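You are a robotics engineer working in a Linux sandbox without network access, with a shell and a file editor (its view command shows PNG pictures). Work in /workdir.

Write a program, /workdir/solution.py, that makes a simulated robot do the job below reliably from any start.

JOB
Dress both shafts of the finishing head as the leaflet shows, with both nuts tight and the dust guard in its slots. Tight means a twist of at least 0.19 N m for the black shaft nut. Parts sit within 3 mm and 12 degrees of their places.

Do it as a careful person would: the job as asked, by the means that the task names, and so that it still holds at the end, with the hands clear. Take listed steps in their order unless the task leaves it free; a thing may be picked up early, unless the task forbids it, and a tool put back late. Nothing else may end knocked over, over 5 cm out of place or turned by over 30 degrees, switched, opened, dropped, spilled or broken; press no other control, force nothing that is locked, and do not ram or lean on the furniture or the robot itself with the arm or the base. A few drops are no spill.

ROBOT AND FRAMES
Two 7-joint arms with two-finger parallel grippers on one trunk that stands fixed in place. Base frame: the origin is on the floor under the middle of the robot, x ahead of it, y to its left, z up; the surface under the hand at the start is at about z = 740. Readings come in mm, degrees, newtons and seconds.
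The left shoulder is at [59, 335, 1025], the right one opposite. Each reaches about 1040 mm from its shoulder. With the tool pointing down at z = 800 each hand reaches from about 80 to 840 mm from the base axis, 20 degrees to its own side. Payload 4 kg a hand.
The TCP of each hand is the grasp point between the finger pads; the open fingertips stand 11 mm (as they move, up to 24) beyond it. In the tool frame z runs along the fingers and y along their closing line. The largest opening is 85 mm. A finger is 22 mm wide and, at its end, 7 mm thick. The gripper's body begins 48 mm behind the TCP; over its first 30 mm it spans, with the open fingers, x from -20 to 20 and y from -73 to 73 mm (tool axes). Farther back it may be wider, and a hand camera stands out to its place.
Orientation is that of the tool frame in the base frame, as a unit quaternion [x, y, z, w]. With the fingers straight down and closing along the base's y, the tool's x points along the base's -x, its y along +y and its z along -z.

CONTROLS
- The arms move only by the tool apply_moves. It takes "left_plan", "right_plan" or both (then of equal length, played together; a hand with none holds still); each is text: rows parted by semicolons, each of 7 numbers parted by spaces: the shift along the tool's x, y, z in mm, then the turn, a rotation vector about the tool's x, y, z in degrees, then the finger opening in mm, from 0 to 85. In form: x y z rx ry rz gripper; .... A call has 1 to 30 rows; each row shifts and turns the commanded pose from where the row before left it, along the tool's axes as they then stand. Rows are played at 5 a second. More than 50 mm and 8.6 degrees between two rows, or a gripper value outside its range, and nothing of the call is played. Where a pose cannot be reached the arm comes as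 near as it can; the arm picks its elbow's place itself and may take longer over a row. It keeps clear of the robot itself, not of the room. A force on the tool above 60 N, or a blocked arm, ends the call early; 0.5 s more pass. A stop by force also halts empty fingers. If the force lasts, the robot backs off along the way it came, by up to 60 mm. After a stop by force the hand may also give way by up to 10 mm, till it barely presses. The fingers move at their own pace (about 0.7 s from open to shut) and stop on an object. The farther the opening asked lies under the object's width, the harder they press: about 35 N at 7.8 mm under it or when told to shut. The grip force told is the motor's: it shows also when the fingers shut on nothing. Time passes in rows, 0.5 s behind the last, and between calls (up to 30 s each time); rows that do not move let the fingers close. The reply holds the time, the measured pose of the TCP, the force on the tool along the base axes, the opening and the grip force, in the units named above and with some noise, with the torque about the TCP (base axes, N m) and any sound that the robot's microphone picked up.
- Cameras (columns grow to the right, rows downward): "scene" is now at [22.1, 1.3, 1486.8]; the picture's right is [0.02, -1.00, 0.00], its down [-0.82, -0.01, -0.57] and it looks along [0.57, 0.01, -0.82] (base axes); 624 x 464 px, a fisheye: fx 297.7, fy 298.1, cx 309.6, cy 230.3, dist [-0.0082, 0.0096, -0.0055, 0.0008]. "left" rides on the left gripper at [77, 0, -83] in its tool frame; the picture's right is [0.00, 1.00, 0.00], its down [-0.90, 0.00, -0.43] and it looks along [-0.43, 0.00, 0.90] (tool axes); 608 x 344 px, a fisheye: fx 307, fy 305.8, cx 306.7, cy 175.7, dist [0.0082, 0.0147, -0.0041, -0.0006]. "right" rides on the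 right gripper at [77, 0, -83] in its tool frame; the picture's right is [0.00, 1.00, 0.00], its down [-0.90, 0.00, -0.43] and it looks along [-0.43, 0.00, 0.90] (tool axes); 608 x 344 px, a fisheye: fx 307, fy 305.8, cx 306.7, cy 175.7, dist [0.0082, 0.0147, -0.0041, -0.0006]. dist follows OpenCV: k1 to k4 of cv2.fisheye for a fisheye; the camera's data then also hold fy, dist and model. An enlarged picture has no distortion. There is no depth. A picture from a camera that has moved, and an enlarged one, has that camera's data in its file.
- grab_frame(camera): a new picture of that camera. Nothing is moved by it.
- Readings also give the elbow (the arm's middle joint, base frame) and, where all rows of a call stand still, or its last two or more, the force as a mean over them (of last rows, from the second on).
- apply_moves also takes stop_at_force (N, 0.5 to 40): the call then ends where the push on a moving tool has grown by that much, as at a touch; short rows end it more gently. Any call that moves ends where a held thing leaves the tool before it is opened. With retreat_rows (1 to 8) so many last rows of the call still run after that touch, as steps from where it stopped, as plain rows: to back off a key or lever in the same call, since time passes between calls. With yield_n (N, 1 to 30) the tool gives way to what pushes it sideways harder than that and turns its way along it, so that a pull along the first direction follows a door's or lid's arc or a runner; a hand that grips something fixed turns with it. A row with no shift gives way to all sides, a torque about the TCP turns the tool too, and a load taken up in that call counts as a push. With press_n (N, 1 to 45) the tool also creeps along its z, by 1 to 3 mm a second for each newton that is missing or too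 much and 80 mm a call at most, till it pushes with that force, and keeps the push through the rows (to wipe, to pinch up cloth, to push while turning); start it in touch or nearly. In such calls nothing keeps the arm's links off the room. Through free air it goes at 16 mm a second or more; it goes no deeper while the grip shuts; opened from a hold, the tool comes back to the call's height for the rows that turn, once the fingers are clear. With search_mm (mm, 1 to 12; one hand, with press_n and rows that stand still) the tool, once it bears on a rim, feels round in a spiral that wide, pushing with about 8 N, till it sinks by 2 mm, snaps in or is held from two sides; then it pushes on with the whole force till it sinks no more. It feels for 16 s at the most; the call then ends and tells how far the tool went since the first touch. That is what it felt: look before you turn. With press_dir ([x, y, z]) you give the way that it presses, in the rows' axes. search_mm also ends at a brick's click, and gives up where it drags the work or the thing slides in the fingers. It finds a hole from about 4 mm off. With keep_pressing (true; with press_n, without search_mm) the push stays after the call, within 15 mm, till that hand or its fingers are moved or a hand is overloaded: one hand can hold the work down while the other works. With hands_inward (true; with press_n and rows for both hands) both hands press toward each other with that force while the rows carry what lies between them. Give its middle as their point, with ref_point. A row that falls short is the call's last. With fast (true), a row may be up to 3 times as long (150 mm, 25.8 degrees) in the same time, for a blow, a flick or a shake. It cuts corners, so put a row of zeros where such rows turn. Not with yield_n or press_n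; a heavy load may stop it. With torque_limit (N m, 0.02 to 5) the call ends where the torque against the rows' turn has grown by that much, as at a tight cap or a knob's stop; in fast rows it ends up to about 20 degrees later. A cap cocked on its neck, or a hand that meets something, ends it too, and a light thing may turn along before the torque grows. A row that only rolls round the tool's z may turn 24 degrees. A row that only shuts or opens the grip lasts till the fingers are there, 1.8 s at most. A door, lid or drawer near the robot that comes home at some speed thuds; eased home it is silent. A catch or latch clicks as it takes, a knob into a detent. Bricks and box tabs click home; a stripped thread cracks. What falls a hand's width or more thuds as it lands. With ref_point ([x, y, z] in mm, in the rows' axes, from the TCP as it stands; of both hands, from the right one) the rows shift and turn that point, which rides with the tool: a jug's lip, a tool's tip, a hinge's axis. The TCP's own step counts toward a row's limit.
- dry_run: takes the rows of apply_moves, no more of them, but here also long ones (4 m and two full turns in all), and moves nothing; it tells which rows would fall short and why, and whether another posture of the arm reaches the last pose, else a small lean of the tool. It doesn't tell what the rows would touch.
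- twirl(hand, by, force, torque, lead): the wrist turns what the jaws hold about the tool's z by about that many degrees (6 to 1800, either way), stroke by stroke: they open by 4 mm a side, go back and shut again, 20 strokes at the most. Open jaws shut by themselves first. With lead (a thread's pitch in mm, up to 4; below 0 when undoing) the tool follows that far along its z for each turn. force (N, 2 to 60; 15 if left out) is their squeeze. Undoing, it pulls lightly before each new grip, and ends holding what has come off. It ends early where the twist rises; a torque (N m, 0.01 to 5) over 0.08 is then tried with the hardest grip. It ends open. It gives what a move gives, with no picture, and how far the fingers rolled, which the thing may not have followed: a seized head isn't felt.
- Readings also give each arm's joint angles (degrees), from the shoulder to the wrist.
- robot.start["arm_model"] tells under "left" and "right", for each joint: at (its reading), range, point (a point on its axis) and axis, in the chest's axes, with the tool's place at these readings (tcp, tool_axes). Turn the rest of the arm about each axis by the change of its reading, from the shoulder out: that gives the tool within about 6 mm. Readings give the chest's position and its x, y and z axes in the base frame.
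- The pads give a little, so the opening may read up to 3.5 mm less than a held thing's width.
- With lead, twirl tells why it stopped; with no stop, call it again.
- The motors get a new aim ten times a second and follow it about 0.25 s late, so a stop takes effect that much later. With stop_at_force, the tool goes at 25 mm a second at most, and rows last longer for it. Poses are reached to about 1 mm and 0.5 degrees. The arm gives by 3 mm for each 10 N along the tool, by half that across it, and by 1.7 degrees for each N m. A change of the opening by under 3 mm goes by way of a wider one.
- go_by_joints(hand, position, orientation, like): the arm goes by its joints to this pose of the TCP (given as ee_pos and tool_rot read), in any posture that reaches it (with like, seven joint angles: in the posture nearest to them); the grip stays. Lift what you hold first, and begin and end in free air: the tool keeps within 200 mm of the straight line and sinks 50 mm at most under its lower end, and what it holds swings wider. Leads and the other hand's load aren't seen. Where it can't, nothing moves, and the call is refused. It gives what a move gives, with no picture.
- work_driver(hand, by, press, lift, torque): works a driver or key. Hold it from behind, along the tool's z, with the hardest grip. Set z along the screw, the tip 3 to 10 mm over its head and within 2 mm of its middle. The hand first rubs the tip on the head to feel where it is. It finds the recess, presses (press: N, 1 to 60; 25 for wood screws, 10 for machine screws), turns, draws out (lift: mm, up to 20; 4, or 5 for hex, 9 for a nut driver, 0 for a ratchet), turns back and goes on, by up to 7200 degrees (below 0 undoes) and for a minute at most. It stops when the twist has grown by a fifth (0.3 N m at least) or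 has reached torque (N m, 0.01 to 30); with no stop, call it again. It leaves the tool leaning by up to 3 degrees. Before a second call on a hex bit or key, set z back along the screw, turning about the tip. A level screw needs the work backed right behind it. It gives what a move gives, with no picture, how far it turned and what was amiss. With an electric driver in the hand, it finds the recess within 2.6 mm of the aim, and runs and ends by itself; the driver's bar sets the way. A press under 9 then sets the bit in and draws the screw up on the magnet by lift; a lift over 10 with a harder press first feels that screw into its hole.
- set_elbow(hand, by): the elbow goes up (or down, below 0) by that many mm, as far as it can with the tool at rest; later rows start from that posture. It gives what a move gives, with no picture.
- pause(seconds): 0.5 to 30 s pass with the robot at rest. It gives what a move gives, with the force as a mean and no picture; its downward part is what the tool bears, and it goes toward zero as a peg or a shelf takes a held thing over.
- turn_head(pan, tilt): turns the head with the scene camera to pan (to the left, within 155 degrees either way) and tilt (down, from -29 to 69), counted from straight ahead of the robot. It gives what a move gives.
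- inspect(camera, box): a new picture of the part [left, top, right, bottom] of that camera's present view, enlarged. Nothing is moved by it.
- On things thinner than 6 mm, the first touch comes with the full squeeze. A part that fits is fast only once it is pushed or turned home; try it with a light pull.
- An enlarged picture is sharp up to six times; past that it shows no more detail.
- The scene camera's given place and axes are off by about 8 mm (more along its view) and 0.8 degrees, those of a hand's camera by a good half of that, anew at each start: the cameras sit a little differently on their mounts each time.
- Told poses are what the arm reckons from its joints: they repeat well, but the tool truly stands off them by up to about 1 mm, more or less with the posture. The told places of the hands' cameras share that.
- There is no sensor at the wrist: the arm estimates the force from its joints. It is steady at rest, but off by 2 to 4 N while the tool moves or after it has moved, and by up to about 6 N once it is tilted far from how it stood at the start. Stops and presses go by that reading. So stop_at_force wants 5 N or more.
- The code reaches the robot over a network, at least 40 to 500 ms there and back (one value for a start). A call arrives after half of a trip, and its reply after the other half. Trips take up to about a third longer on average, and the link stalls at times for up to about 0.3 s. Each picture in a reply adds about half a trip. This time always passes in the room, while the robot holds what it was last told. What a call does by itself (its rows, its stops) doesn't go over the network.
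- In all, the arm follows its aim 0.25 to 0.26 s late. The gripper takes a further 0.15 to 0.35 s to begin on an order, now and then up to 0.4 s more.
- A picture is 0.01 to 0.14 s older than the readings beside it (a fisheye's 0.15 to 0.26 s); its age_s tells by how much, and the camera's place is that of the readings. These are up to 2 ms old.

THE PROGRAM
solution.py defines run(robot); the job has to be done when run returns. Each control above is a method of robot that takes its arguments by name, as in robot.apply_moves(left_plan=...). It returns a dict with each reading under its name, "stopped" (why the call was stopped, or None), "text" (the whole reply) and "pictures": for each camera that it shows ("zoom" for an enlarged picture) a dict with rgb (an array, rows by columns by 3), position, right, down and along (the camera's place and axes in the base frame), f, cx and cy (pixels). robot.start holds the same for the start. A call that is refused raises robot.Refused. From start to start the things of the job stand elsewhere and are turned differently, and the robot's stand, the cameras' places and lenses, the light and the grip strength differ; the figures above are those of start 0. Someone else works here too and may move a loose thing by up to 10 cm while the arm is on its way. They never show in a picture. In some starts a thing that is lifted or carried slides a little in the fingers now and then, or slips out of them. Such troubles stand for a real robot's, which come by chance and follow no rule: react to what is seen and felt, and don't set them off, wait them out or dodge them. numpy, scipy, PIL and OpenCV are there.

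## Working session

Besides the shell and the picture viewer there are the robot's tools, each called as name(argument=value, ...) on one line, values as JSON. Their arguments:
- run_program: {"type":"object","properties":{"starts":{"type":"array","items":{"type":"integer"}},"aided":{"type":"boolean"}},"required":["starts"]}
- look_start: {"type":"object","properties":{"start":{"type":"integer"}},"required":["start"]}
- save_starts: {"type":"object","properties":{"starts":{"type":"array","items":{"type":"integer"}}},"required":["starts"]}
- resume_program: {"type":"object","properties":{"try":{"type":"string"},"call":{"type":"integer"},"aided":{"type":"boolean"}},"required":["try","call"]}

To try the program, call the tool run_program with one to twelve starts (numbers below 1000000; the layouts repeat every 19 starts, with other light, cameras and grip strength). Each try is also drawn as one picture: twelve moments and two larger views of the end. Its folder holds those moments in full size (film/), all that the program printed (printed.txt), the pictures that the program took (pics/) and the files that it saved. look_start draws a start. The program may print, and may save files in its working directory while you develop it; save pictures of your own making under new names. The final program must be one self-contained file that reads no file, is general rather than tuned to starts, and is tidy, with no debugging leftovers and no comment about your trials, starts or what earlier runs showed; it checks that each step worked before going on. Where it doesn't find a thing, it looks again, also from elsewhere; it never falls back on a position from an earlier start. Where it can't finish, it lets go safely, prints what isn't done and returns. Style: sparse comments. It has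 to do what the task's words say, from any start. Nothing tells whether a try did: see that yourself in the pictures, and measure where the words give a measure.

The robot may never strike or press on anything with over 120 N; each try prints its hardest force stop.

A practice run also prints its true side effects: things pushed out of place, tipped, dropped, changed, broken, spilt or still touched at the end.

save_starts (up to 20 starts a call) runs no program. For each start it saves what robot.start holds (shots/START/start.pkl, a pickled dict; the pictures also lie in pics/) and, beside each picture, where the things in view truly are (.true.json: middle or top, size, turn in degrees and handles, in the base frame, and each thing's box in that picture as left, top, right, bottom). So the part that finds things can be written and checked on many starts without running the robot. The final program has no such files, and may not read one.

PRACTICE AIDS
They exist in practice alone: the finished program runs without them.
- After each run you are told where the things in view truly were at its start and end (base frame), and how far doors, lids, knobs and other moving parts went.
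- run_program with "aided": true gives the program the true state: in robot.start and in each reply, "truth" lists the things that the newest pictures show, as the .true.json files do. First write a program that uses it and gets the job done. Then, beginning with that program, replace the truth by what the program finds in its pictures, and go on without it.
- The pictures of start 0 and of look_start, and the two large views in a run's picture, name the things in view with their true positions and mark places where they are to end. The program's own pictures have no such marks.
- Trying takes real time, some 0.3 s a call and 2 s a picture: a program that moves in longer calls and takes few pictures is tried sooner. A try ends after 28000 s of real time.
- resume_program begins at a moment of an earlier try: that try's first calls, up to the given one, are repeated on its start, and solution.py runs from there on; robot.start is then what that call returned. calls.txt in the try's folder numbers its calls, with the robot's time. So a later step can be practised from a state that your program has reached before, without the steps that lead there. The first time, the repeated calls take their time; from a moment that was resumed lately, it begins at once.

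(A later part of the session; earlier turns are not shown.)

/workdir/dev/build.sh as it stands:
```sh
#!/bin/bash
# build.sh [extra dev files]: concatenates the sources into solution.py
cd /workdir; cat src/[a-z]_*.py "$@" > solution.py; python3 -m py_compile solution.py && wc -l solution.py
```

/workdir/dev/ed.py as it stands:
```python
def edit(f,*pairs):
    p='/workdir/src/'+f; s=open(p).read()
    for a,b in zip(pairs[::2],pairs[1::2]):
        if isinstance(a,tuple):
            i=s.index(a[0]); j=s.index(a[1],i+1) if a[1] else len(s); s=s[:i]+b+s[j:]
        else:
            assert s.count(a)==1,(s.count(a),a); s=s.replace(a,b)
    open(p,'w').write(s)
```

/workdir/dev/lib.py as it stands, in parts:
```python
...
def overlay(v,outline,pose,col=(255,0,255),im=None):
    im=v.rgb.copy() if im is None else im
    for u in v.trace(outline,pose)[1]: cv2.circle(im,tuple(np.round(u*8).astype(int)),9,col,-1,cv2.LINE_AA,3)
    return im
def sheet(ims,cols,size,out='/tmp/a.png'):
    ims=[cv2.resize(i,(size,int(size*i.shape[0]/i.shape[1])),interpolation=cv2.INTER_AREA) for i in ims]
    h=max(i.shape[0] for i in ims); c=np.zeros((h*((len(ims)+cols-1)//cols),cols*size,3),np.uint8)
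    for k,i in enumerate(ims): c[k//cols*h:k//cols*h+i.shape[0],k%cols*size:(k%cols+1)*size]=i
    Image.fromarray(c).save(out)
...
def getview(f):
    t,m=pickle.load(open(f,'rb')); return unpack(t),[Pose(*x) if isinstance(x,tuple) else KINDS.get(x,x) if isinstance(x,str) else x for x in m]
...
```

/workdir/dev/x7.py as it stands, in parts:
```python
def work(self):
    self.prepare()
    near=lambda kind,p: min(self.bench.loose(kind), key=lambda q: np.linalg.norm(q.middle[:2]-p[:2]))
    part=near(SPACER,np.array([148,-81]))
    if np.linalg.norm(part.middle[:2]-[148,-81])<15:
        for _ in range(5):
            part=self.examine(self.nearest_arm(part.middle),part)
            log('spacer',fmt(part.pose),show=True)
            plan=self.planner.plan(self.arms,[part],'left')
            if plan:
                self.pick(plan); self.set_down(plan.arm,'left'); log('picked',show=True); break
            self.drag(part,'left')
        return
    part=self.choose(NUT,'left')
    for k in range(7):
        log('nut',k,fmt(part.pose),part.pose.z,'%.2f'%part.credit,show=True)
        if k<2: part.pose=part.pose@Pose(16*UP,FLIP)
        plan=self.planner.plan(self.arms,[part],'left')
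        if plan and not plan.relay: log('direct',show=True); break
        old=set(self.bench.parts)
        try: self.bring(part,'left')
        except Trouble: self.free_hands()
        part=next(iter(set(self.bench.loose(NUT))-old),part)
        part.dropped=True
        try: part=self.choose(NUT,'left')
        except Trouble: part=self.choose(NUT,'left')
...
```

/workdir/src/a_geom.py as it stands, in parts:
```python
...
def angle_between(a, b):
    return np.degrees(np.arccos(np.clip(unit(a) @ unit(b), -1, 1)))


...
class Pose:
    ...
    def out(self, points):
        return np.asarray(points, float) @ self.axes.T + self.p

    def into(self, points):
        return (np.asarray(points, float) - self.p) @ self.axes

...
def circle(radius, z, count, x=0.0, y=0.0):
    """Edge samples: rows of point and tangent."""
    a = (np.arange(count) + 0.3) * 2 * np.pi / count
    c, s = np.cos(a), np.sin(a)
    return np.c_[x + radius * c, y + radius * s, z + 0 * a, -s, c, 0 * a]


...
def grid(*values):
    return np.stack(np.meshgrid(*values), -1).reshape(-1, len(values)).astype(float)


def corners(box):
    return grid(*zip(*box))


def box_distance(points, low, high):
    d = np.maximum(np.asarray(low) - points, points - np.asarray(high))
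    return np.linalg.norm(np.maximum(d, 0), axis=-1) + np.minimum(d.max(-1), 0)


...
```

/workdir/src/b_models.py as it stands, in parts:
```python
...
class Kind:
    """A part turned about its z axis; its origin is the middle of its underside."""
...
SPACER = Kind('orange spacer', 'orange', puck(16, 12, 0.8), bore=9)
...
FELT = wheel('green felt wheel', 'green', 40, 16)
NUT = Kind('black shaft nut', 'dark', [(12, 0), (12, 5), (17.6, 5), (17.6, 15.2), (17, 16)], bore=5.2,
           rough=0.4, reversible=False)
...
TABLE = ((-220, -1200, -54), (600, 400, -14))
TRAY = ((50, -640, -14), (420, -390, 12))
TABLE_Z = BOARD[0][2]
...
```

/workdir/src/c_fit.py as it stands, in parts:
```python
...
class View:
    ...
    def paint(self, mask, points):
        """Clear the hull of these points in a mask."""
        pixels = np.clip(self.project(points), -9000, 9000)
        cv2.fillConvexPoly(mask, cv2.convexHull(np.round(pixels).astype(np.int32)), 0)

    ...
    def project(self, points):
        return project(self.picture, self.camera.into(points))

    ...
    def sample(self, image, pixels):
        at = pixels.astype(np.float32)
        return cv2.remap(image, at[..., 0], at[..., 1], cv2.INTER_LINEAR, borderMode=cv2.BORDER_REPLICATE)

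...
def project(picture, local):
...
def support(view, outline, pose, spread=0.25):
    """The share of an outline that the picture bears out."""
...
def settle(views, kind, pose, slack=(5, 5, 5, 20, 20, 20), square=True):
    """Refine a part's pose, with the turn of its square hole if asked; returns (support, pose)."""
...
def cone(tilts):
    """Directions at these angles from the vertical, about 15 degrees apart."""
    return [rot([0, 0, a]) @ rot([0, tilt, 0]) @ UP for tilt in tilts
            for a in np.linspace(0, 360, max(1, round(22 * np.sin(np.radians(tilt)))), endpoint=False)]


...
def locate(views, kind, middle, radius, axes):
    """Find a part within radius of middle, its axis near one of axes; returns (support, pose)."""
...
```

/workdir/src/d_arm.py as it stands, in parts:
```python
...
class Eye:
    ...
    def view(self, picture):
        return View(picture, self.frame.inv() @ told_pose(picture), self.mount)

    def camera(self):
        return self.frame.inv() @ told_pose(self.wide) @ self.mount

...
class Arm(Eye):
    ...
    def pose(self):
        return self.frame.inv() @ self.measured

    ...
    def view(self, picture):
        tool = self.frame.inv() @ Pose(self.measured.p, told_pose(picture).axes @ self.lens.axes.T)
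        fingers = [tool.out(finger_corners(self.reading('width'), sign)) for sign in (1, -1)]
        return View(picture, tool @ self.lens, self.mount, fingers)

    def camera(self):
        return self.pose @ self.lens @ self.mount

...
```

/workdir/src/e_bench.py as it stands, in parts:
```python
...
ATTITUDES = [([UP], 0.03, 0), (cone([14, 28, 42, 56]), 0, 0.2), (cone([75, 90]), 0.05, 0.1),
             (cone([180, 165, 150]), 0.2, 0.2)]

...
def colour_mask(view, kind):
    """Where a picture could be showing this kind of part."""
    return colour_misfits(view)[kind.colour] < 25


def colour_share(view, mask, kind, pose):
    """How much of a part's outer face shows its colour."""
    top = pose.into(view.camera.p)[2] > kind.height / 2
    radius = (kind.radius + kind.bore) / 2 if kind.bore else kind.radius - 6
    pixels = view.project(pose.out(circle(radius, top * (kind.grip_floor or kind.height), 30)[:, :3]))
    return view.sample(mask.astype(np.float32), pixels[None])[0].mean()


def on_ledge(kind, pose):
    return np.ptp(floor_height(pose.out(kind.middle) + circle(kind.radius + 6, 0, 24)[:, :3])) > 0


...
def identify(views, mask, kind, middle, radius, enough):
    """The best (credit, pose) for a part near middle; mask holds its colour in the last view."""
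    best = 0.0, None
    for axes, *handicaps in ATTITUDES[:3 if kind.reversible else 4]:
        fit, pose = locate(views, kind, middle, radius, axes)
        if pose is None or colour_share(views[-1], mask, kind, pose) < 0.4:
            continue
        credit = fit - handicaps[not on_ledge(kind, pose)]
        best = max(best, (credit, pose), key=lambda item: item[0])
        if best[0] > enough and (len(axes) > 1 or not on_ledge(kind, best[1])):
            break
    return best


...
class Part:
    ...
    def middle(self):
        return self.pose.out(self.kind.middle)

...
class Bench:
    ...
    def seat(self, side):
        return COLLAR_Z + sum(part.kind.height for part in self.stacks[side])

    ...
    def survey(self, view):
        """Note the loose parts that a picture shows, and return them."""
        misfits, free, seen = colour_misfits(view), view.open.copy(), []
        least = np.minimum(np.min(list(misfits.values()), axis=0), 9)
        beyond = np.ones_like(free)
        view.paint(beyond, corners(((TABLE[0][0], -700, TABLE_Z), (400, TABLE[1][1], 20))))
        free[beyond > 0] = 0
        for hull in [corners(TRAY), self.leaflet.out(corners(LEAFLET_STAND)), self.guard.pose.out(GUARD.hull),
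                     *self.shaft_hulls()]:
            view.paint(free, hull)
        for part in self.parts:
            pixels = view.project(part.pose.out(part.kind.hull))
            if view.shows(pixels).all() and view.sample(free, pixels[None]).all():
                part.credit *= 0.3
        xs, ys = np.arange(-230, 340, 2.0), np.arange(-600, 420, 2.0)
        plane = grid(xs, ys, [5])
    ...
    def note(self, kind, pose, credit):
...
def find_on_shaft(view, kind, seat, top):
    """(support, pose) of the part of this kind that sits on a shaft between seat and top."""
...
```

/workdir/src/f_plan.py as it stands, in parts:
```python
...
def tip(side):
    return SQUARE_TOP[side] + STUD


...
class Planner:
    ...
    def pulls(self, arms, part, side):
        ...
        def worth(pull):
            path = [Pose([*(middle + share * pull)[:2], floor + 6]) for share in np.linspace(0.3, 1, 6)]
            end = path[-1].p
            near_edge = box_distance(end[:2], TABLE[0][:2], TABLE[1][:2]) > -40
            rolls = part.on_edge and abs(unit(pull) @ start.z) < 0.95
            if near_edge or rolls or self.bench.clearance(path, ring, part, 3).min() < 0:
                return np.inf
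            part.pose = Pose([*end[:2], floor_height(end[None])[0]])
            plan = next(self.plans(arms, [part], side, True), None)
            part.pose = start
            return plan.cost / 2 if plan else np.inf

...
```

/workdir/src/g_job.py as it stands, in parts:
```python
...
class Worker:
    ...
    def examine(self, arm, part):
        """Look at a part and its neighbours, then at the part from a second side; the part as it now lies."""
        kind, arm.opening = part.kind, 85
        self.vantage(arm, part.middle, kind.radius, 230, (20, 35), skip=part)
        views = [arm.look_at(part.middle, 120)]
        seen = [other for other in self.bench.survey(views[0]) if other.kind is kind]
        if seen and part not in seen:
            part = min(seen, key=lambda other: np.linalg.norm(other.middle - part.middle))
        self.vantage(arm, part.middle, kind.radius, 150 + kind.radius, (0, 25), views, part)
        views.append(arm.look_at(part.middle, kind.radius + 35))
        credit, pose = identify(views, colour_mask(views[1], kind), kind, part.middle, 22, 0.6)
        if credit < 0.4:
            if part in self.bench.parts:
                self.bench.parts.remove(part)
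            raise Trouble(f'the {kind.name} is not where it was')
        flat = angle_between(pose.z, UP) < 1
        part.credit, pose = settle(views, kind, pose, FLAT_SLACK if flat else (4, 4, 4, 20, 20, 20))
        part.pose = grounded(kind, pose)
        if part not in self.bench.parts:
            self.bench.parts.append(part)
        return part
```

View /tmp/a.png

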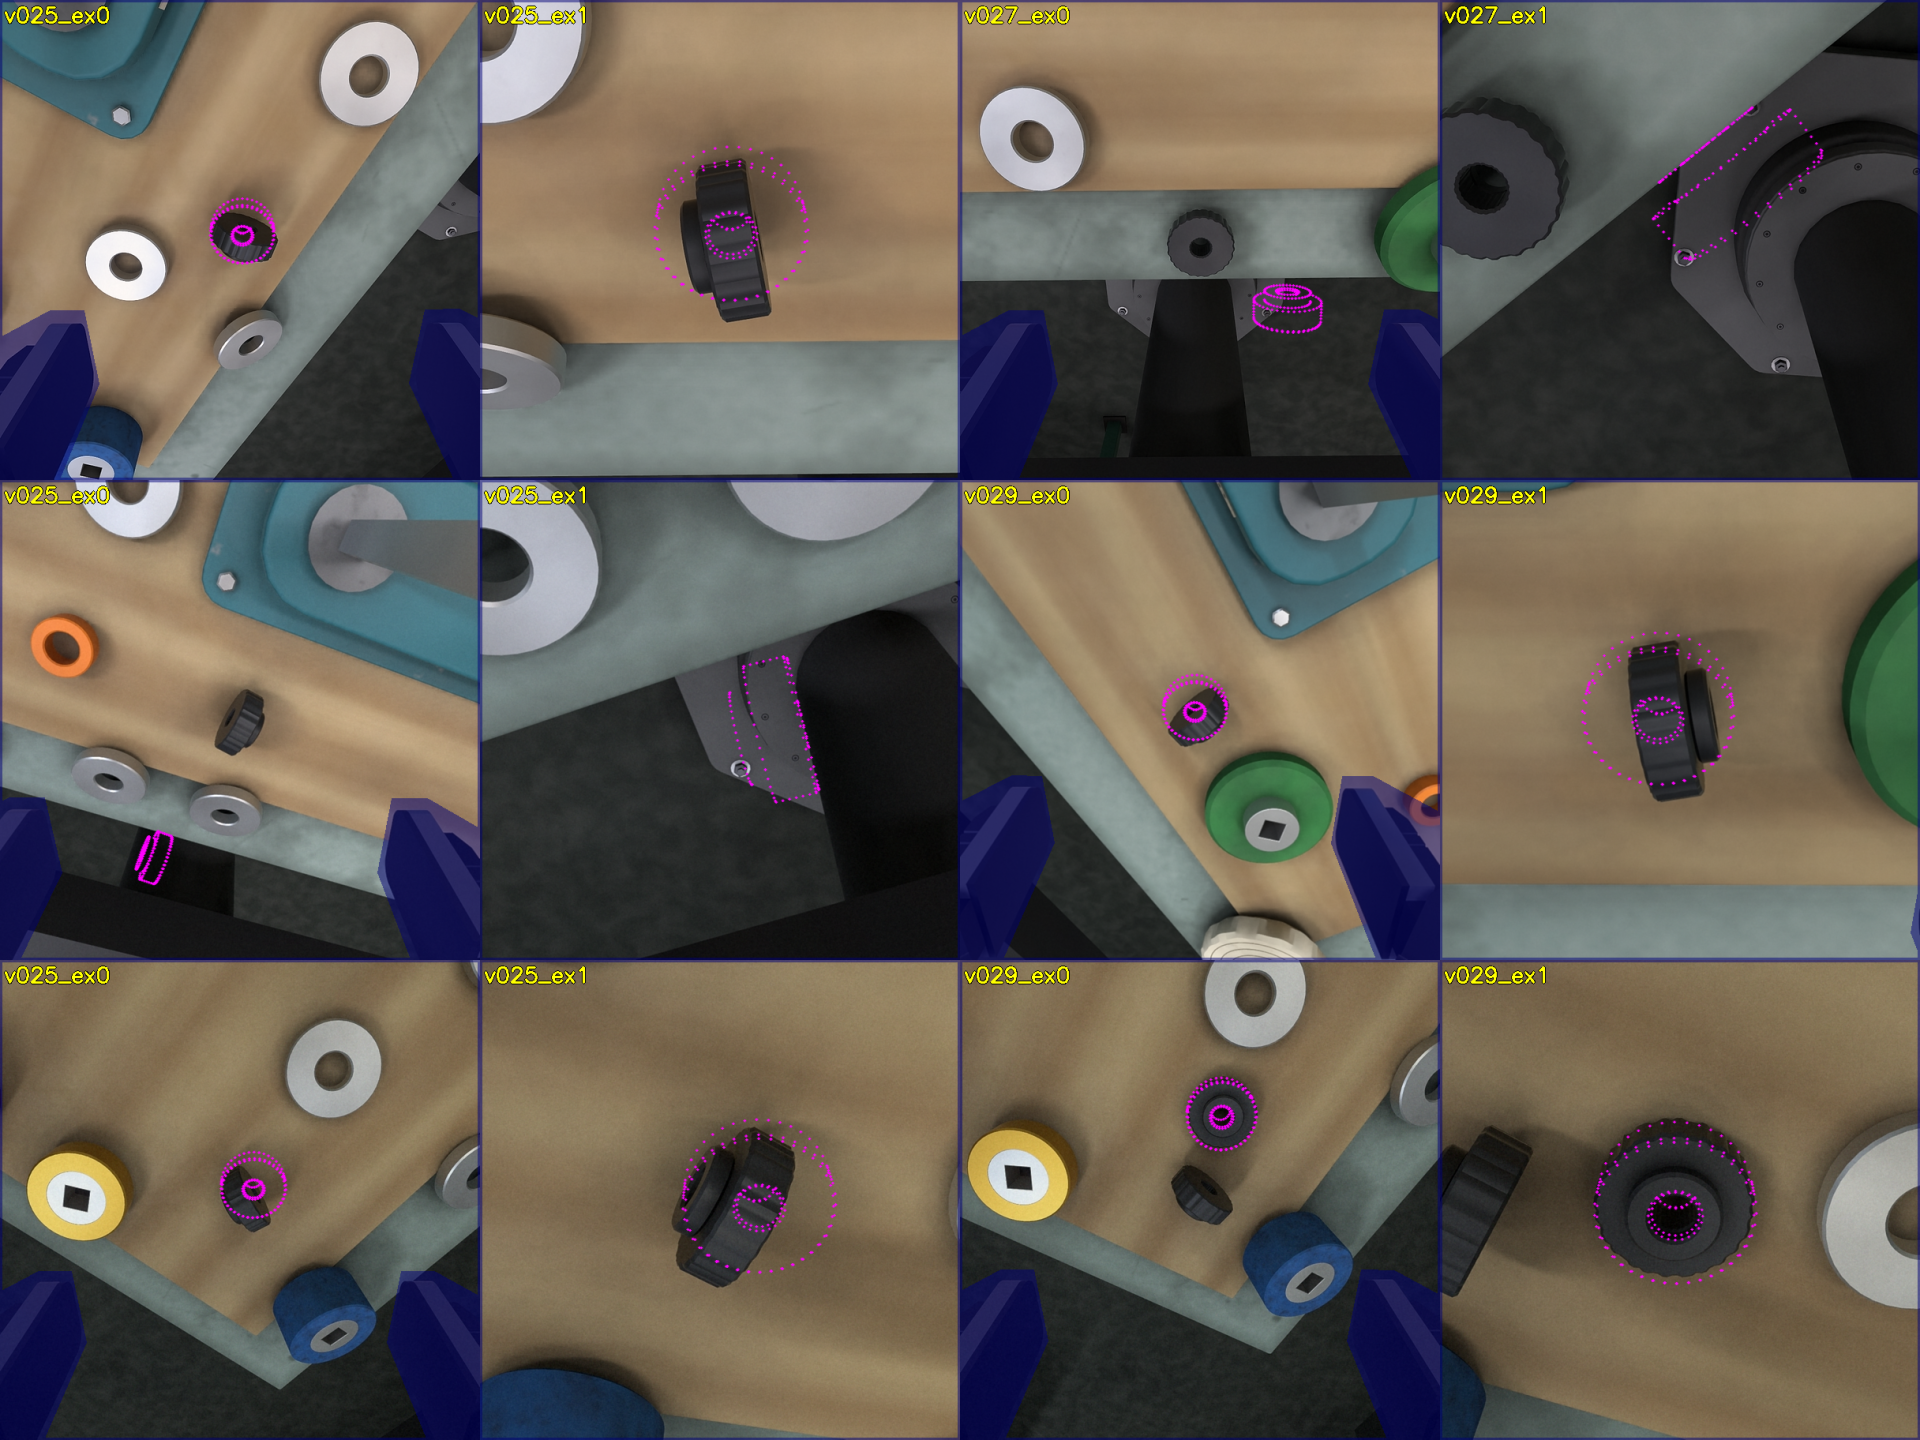

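```bash
cd /workdir; cat > dev/t35.py <<'E'
exec(open('/workdir/dev/lib.py').read())
ims=[]
for a in sys.argv[1:]:
    (v0,m0),(v1,m1)=[getview('/workdir/runs/%s_ex%d.pkl'%(a,k)) for k in (0,1)]
    kind,mid=m1[0],m1[2].p; mask=colour_mask(v1,kind); print(a,kind.name,mid)
    for axes,*h in ATTITUDES:
        t=time.time(); fit,pose=locate([v0,v1],kind,mid,22,axes)
        print('  ',len(axes),'%.2f'%fit,pose.out(kind.middle),pose.z,'share %.2f'%colour_share(v1,mask,kind,pose),[round(support(v,kind.round_outline,pose),2) for v in (v0,v1)],'%.1fs'%(time.time()-t))
        ims.append(overlay(v1,kind.outline,pose))
    ims.append((np.dstack([mask]*3)*255).astype(np.uint8))
sheet(ims,5,380)
E
python3 dev/t35.py 028_start8/v025 028_start3/v029 028_start7/v025 028_start7/v029 028_start0/v025
```

```text
028_start8/v025 black shaft nut [-120.5   139.84   18.24]
   1 0.24 [-119.95  137.68    7.95] [-0.  0.  1.] share 0.69 [0.25, 0.22] 0.1s
   48 0.34 [-123.9   141.42    9.87] [ 0.4  -0.7   0.59] share 0.67 [0.32, 0.36] 0.5s
   43 0.69 [-121.12  139.27   17.72] [ 0.18 -0.98 -0.  ] share 0.18 [0.64, 0.75] 0.4s
   18 0.24 [-115.51  138.27   13.15] [ 0.09  0.18 -0.98] share 0.63 [0.22, 0.26] 0.3s
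028_start3/v029 black shaft nut [ -98.83 -139.76   18.97]
   1 0.20 [-100.02 -134.21    7.97] [-0. -0.  1.] share 0.63 [0.21, 0.2] 0.0s
   48 0.31 [-102.61 -142.79    8.4 ] [0.14 0.8  0.59] share 0.96 [0.28, 0.33] 0.4s
   43 0.62 [ -98.77 -139.11   17.89] [-0.18  0.98 -0.  ] share 0.24 [0.59, 0.65] 0.4s
   18 0.28 [ -99.44 -135.3    19.18] [-0.31 -0.   -0.95] share 0.63 [0.31, 0.26] 0.3s
028_start7/v025 black shaft nut [-79.48 280.55  17.6 ]
   1 0.27 [-80.49 271.11   7.91] [-0.  0.  1.] share 0.60 [0.21, 0.33] 0.0s
   48 0.38 [-80.21 279.32  16.99] [-0.09 -0.86  0.51] share 1.00 [0.33, 0.43] 0.4s
   43 0.65 [-80.05 279.59  17.05] [-0.34 -0.94  0.  ] share 0.33 [0.69, 0.6] 0.4s
   18 0.31 [-83.45 273.74  15.49] [-0.45  0.12 -0.88] share 0.63 [0.3, 0.32] 0.3s
028_start7/v029 black shaft nut [-86.45 254.2    8.  ]
   1 0.52 [-86.47 255.05   7.74] [ 0. -0.  1.] share 1.00 [0.56, 0.48] 0.0s
   48 0.64 [-86.9  255.12   4.27] [-0.07  0.01  1.  ] share 1.00 [0.65, 0.63] 0.4s
   43 0.43 [-88.84 253.7    6.73] [0.8  0.53 0.28] share 0.93 [0.34, 0.52] 0.3s
   18 0.56 [-87.14 254.88   7.77] [ 0.   -0.02 -1.  ] share 1.00 [0.56, 0.55] 0.3s
028_start0/v025 black shaft nut [-120.46   20.36   18.86]
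   1 0.28 [-112.22   12.13    7.89] [-0.  0.  1.] share 0.65 [0.22, 0.34] 0.0s
   48 0.34 [-113.15   12.55   17.32] [0.22 0.28 0.94] share 0.60 [0.36, 0.32] 0.5s
   43 0.61 [-113.94   20.63   20.05] [ 0.16 -0.99  0.  ] share 0.33 [0.63, 0.59] 0.4s
   18 0.30 [-113.53   13.94   16.27] [-0.22 -0.1  -0.97] share 0.63 [0.28, 0.31] 0.4s
```

View /tmp/a.png

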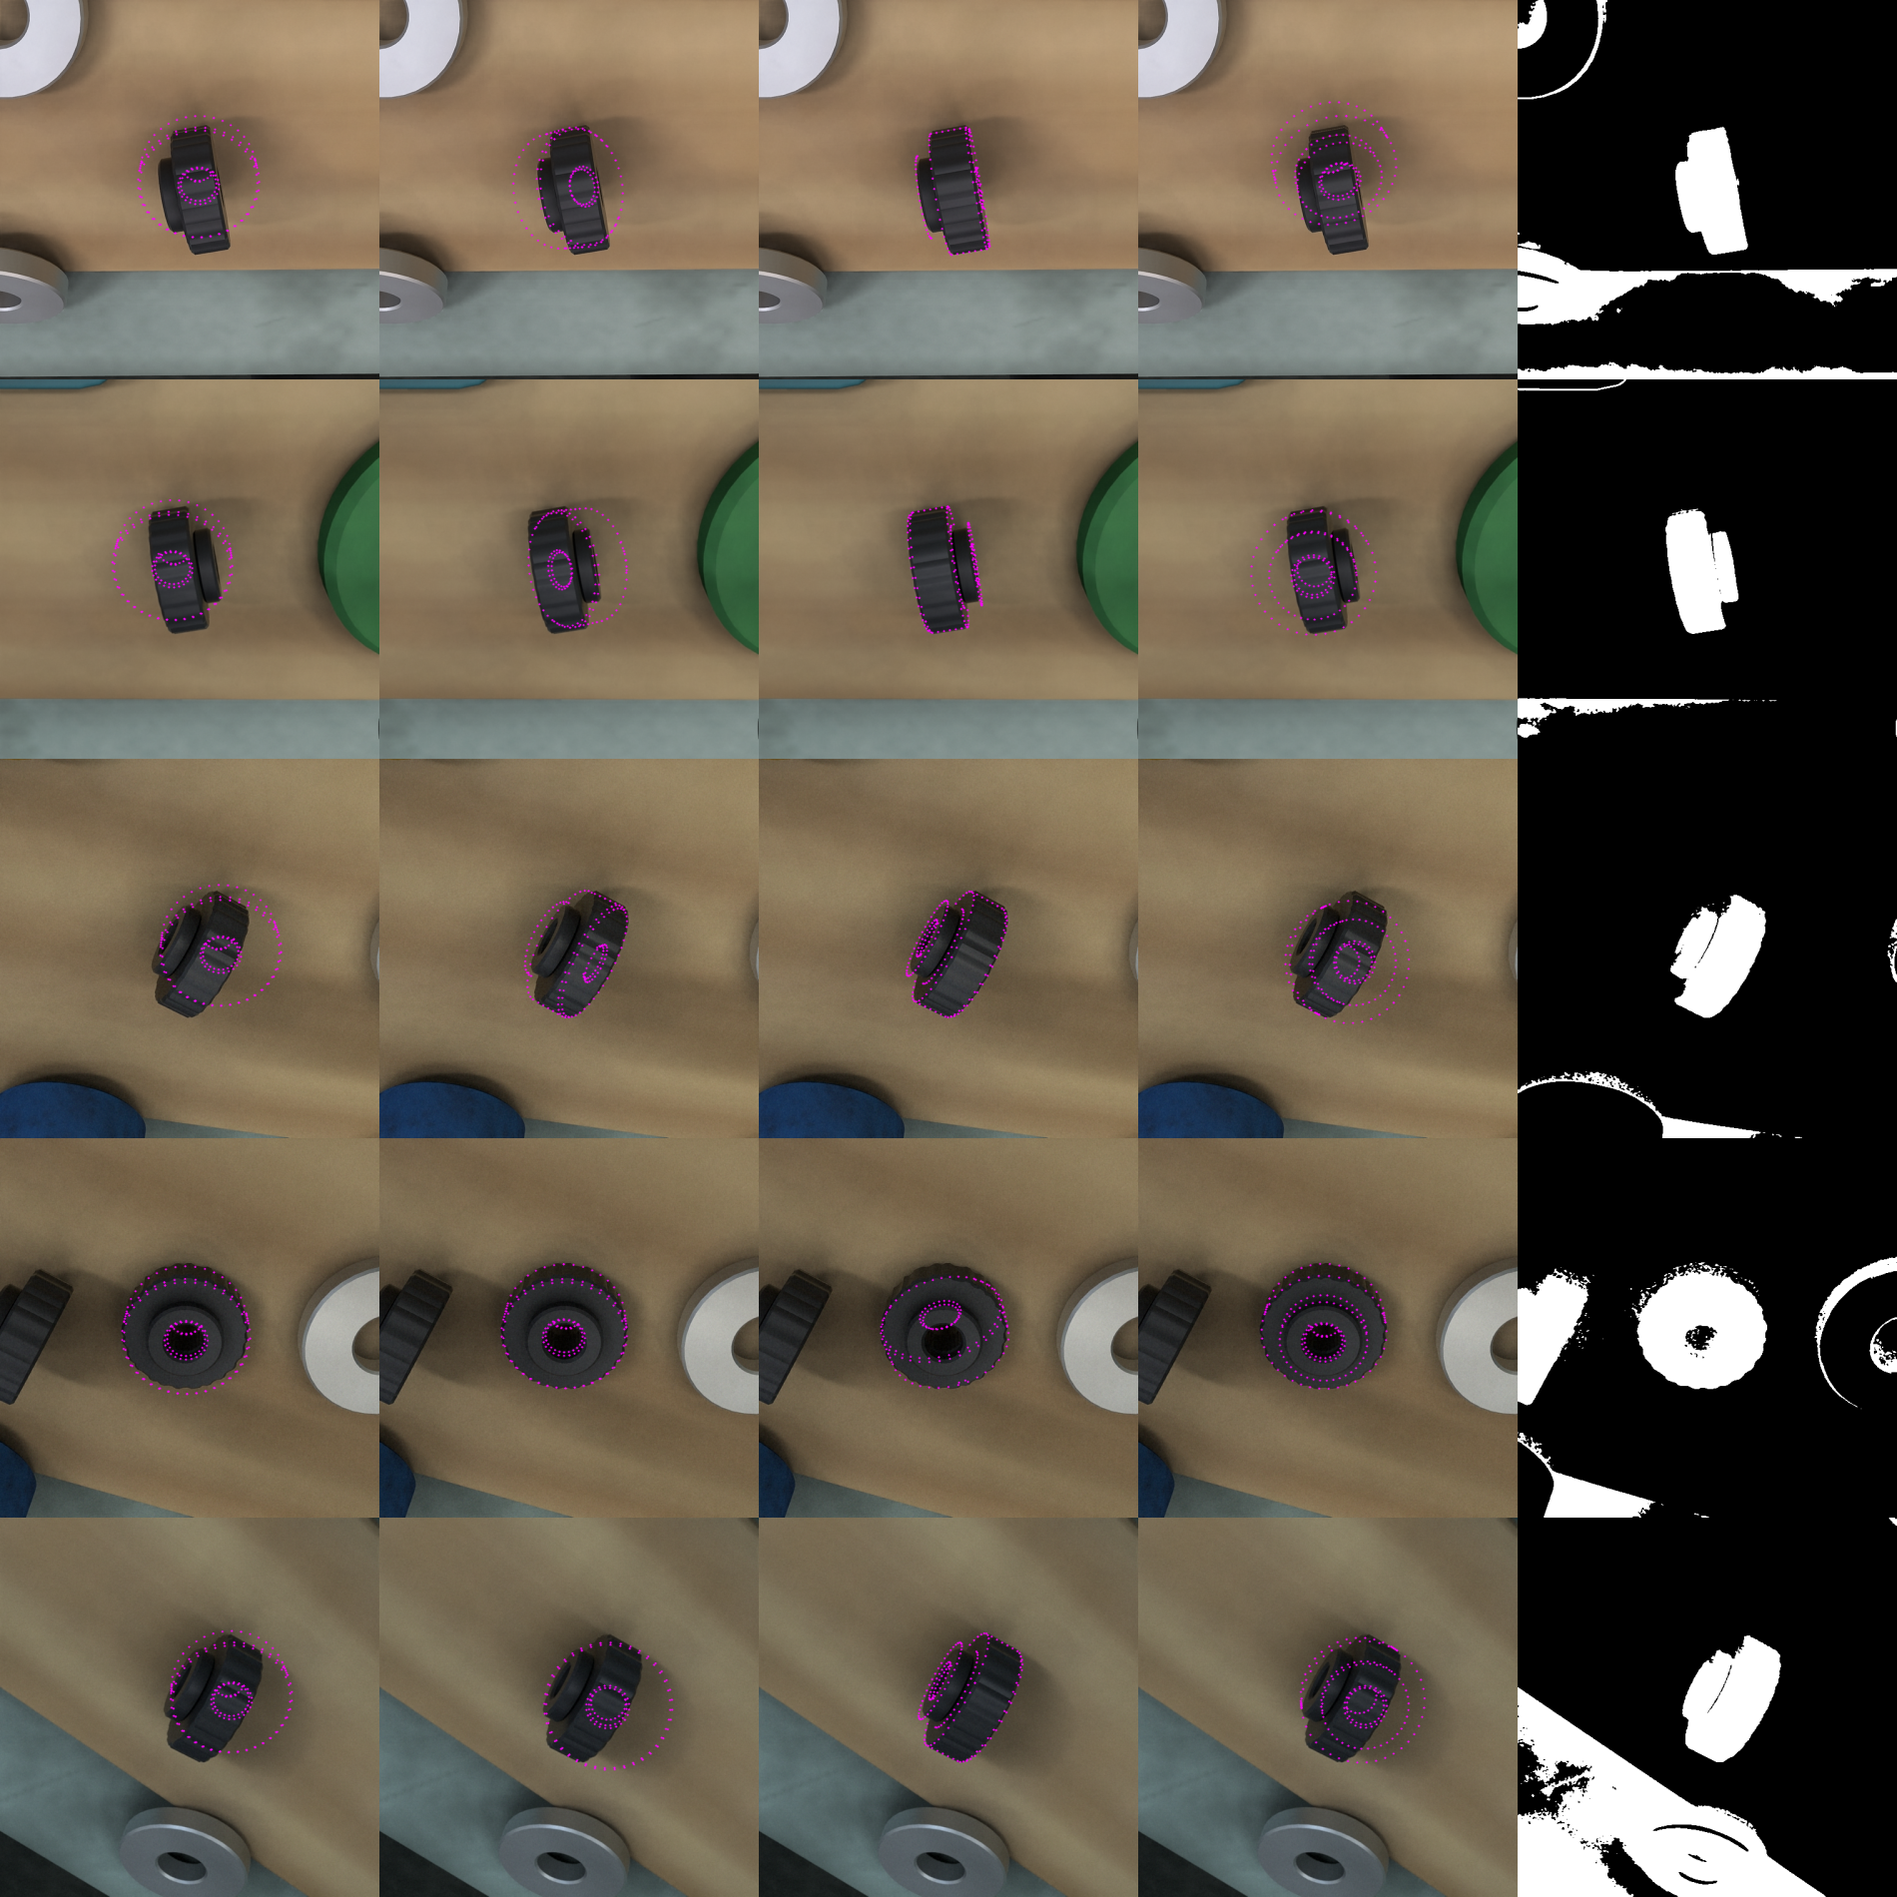

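```bash
cd /workdir; cat > dev/t36.py <<'E'
exec(open('/workdir/dev/lib.py').read())
D=[]
for a,k in (('028_start8/v025',2),('028_start3/v029',2),('028_start7/v025',2),('028_start7/v029',3),('028_start0/v025',2),('028_start0/v029',2)):
    (v0,m0),(v1,m1)=[getview('/workdir/runs/%s_ex%d.pkl'%(a,k)) for k in (0,1)]
    D.append(([v0,v1],locate([v0,v1],NUT,m1[2].p,22,ATTITUDES[k][0])[1]))
for r in (9,9.5,10,10.5,11):
  for h in (4.5,5,5.5):
    for c in (0,0.7):
        K=Kind('n','dark',([(r-c,0),(r,c)] if c else [(r,0)])+[(r,h),(17.6,h),(17.6,15.2),(17,16)],bore=5.2,rough=0.4,reversible=False)
        s=[settle(v,K,p,square=False)[0] for v,p in D]; print(r,h,c,np.array(s),'%.3f'%np.mean(s))
E
python3 dev/t36.py
```

```text
9 4.5 0 [0.71 0.68 0.71 0.58 0.71 0.76] 0.690
9 4.5 0.7 [0.67 0.64 0.65 0.52 0.64 0.72] 0.640
9 5 0 [0.75 0.71 0.75 0.59 0.73 0.82] 0.726
9 5 0.7 [0.72 0.67 0.68 0.53 0.67 0.77] 0.673
9 5.5 0 [0.76 0.7  0.76 0.61 0.75 0.79] 0.726
9 5.5 0.7 [0.73 0.67 0.69 0.54 0.68 0.75] 0.676
9.5 4.5 0 [0.73 0.69 0.74 0.63 0.73 0.76] 0.713
9.5 4.5 0.7 [0.68 0.65 0.67 0.57 0.67 0.73] 0.664
9.5 5 0 [0.77 0.72 0.78 0.65 0.76 0.83] 0.750
9.5 5 0.7 [0.73 0.68 0.7  0.57 0.69 0.79] 0.694
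9.5 5.5 0 [0.78 0.71 0.77 0.66 0.76 0.8 ] 0.748
9.5 5.5 0.7 [0.74 0.68 0.71 0.57 0.7  0.77] 0.694
10 4.5 0 [0.74 0.69 0.75 0.69 0.73 0.76] 0.725
10 4.5 0.7 [0.71 0.68 0.71 0.63 0.7  0.75] 0.695
10 5 0 [0.78 0.72 0.79 0.69 0.77 0.83] 0.765
10 5 0.7 [0.75 0.7  0.75 0.63 0.73 0.81] 0.727
10 5.5 0 [0.79 0.72 0.77 0.69 0.75 0.8 ] 0.754
10 5.5 0.7 [0.76 0.7  0.74 0.63 0.72 0.78] 0.722
10.5 4.5 0 [0.72 0.67 0.72 0.66 0.7  0.74] 0.703
10.5 4.5 0.7 [0.73 0.69 0.73 0.67 0.73 0.76] 0.719
10.5 5 0 [0.77 0.7  0.77 0.68 0.74 0.81] 0.745
10.5 5 0.7 [0.78 0.71 0.77 0.68 0.76 0.82] 0.753
10.5 5.5 0 [0.77 0.69 0.75 0.68 0.72 0.79] 0.732
10.5 5.5 0.7 [0.79 0.72 0.76 0.68 0.74 0.8 ] 0.747
11 4.5 0 [0.7  0.64 0.7  0.66 0.67 0.73] 0.684
11 4.5 0.7 [0.74 0.68 0.72 0.68 0.69 0.74] 0.709
11 5 0 [0.75 0.67 0.73 0.66 0.7  0.79] 0.718
11 5 0.7 [0.78 0.7  0.76 0.68 0.73 0.8 ] 0.740
11 5.5 0 [0.75 0.67 0.72 0.65 0.69 0.77] 0.711
11 5.5 0.7 [0.79 0.71 0.74 0.67 0.72 0.79] 0.736
```

```bash
cd /workdir; python3 - <<'E'
import sys; sys.path.insert(0,'dev')
from ed import edit
edit('b_models.py', "[(12, 0), (12, 5), (17.6, 5)", "[(10, 0), (10, 5), (17.6, 5)")
edit('e_bench.py', "(cone([180, 165, 150]), 0.2, 0.2)]", "(cone([180, 165, 150]), 0.08, 0.08)]",
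('    top = pose.into(view.camera.p)[2] > kind.height / 2', '    return view.sample(mask'),
'''    levels = kind.levels[kind.radii == kind.radius]
    level = levels[-1] - 1 if pose.into(view.camera.p)[2] > kind.height / 2 else levels[0] + 1
    radius = (kind.radius + kind.bore) / 2 if kind.bore else kind.radius - 6
    pixels = view.project(pose.out(circle(radius, level, 30)[:, :3]))
''',
"        if pose is None or colour_share(views[-1], mask, kind, pose) < 0.4:\n",
"        if pose is None or overhang(pose.out(kind.middle)) > 0 or colour_share(views[-1], mask, kind, pose) < 0.4:\n",
"def on_ledge(", '''def overhang(point):
    return box_distance(point[:2], TABLE[0][:2], TABLE[1][:2])


def on_ledge(''',
("        beyond = np.ones_like(free)", "        for hull in [corners(TRAY)"),
'''        floor, beyond = np.ones((2, *free.shape), np.uint8)
        view.paint(floor, grid([TABLE[0][0], 400], [-700, TABLE[1][1]], [TABLE_Z]))
        view.paint(beyond, grid([TABLE[0][0], 400], [-700, TABLE[1][1]], [TABLE_Z, 20]))
        misfits['dark'][floor > 0], free[beyond > 0] = np.inf, 0
''')
edit('f_plan.py', "            near_edge = box_distance(end[:2], TABLE[0][:2], TABLE[1][:2]) > -40\n", "",
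"if near_edge or rolls", "if overhang(end) > -40 or rolls")
E
cat > dev/t37.py <<'E'
exec(open('/workdir/dev/lib.py').read())
# regression of identify / find_on_shaft on the saved views
n=0
for d in sys.argv[1:]:
  for f in sorted(glob.glob('/workdir/runs/%s*/v*_ex1.pkl'%d)):
    (v0,m0),(v1,m1)=getview(f.replace('ex1','ex0')),getview(f); kind,old,mid=m1[0],m1[1],m1[2].p
    c,p=identify([v0,v1],colour_mask(v1,kind),kind,mid,22,0.6); n+=1
    if p is None or old is None or np.linalg.norm(p.p-old.p)>1 or angle_between(p.z,old.z)>3 or c<0.5: print(f[14:],kind.colour,'%.2f'%c,p and (p.p,p.z),'old',old and (old.p,old.z),flush=True)
  for f in sorted(glob.glob('/workdir/runs/%s*/v*_seat.pkl'%d)):
    v,m=getview(f); kind,old,seat=m; side='left' if seat.p[1]>0 else 'right'
    c,p=find_on_shaft(v,kind,seat,tip(side)); n+=1
    if (p is None)!=(old is None) or p and np.linalg.norm(p.p-old.p)>1: print(f[14:],kind.colour,'%.2f'%c,p and p.p,'old',old and old.p,flush=True)
print(n)
E
python3 dev/t37.py 028 027 > /tmp/o1 & python3 dev/t37.py 025 024 ; wait; cat /tmp/o1
```

```text
025_start15/v032_ex1.pkl red 0.00 None old None
025_start15/v080_ex1.pkl steel 0.48 (array([-194.3 ,  182.33,  -14.99]), array([ 0., -0.,  1.])) old (array([-194.3 ,  182.33,  -14.99]), array([ 0., -0.,  1.]))
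025_start4/v120_ex1.pkl steel 0.46 (array([-43.75,  65.57,   1.26]), array([-0.11,  0.08,  0.99])) old (array([-43.75,  65.57,   1.26]), array([-0.11,  0.08,  0.99]))
025_start4/v140_ex1.pkl steel 0.41 (array([-31.07,  65.28,  11.62]), array([-0.28,  0.05,  0.96])) old (array([-31.07,  65.28,  11.62]), array([-0.28,  0.05,  0.96]))
025_start5/v029_ex1.pkl steel 0.00 None old None
025_start4/v100_seat.pkl steel 0.00 None old [ -0.07  67.58 178.52]
025_start4/v118_seat.pkl steel 0.00 None old [ -0.05  68.17 179.37]
025_start4/v124_seat.pkl steel 0.00 None old [ -0.04  67.8  178.9 ]
024_start30/v039_ex1.pkl orange 0.00 None old None
024_start30/v067_ex1.pkl orange 0.00 None old None
321
028_start0/v025_ex1.pkl dark 0.67 (array([-115.25,   28.5 ,   20.02]), array([ 0.16, -0.99,  0.  ])) old (array([-112.22,   12.13,   -0.11]), array([-0.,  0.,  1.]))
028_start3/v025_ex1.pkl dark 0.00 None old (array([-239.22,  106.53,  -12.59]), array([-0.09, -1.  , -0.01]))
028_start3/v029_ex1.pkl dark 0.62 (array([ -97.32, -146.98,   17.86]), array([-0.18,  0.98, -0.  ])) old (array([-100.01, -134.21,   -0.03]), array([-0., -0.,  1.]))
028_start3/v042_ex1.pkl dark 0.28 (array([-206.55,  -61.14,    9.06]), array([-1.  , -0.  , -0.04])) old (array([-237.21,  -56.53,    3.1 ]), array([ 1.  , -0.  ,  0.05]))
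028_start7/v025_ex1.pkl dark 0.69 (array([-77.21, 287.09,  16.98]), array([-0.34, -0.94,  0.  ])) old (array([-80.49, 271.11,  -0.09]), array([-0.,  0.,  1.]))
028_start7/v029_ex1.pkl dark 0.61 (array([-87.17, 254.93,  15.96]), array([ 0.01, -0.01, -1.  ])) old (array([-86.47, 255.05,  -0.26]), array([ 0., -0.,  1.]))
028_start8/v025_ex1.pkl dark 0.68 (array([-122.5 ,  147.18,   17.69]), array([ 0.18, -0.98, -0.  ])) old (array([-119.95,  137.68,   -0.05]), array([-0.,  0.,  1.]))
028_start8/v027_ex1.pkl dark 0.00 None old (array([-212.51,  -84.64,   11.27]), array([-0.97, -0.  ,  0.26]))
027_start8/v031_ex1.pkl red 0.00 None old None
027_start9/v056_ex1.pkl orange 0.00 None old None
172
```

```bash
cd /workdir; python3 - <<'E'
import sys; sys.path.insert(0,'dev')
from ed import edit
edit('g_job.py', "kind, part.middle, 22, 0.6)", "kind, part.middle, 22, 0.7)")
E
sed -i 's/mid,22,0.6)/mid,22,0.7)/' dev/t37.py
python3 - <<'E'
s=open('/workdir/dev/x7.py').read()
s=s.replace("    part=near(SPACER,np.array([148,-81]))\n    if np.linalg.norm(part.middle[:2]-[148,-81])<15:\n","    if self.arms[0].frame.p[1]>10:\n        part=self.bench.note(SPACER,Pose([148,-81,-8]),0.5)\n")
open('/workdir/dev/x7.py','w').write(s)
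E
bash dev/build.sh dev/xd.py dev/x7.py; (python3 dev/t37.py 028 027 > /tmp/o1 2>&1 & python3 dev/t37.py 025 024 >/tmp/o2 2>&1 &)
```

```text
2114 solution.py
```

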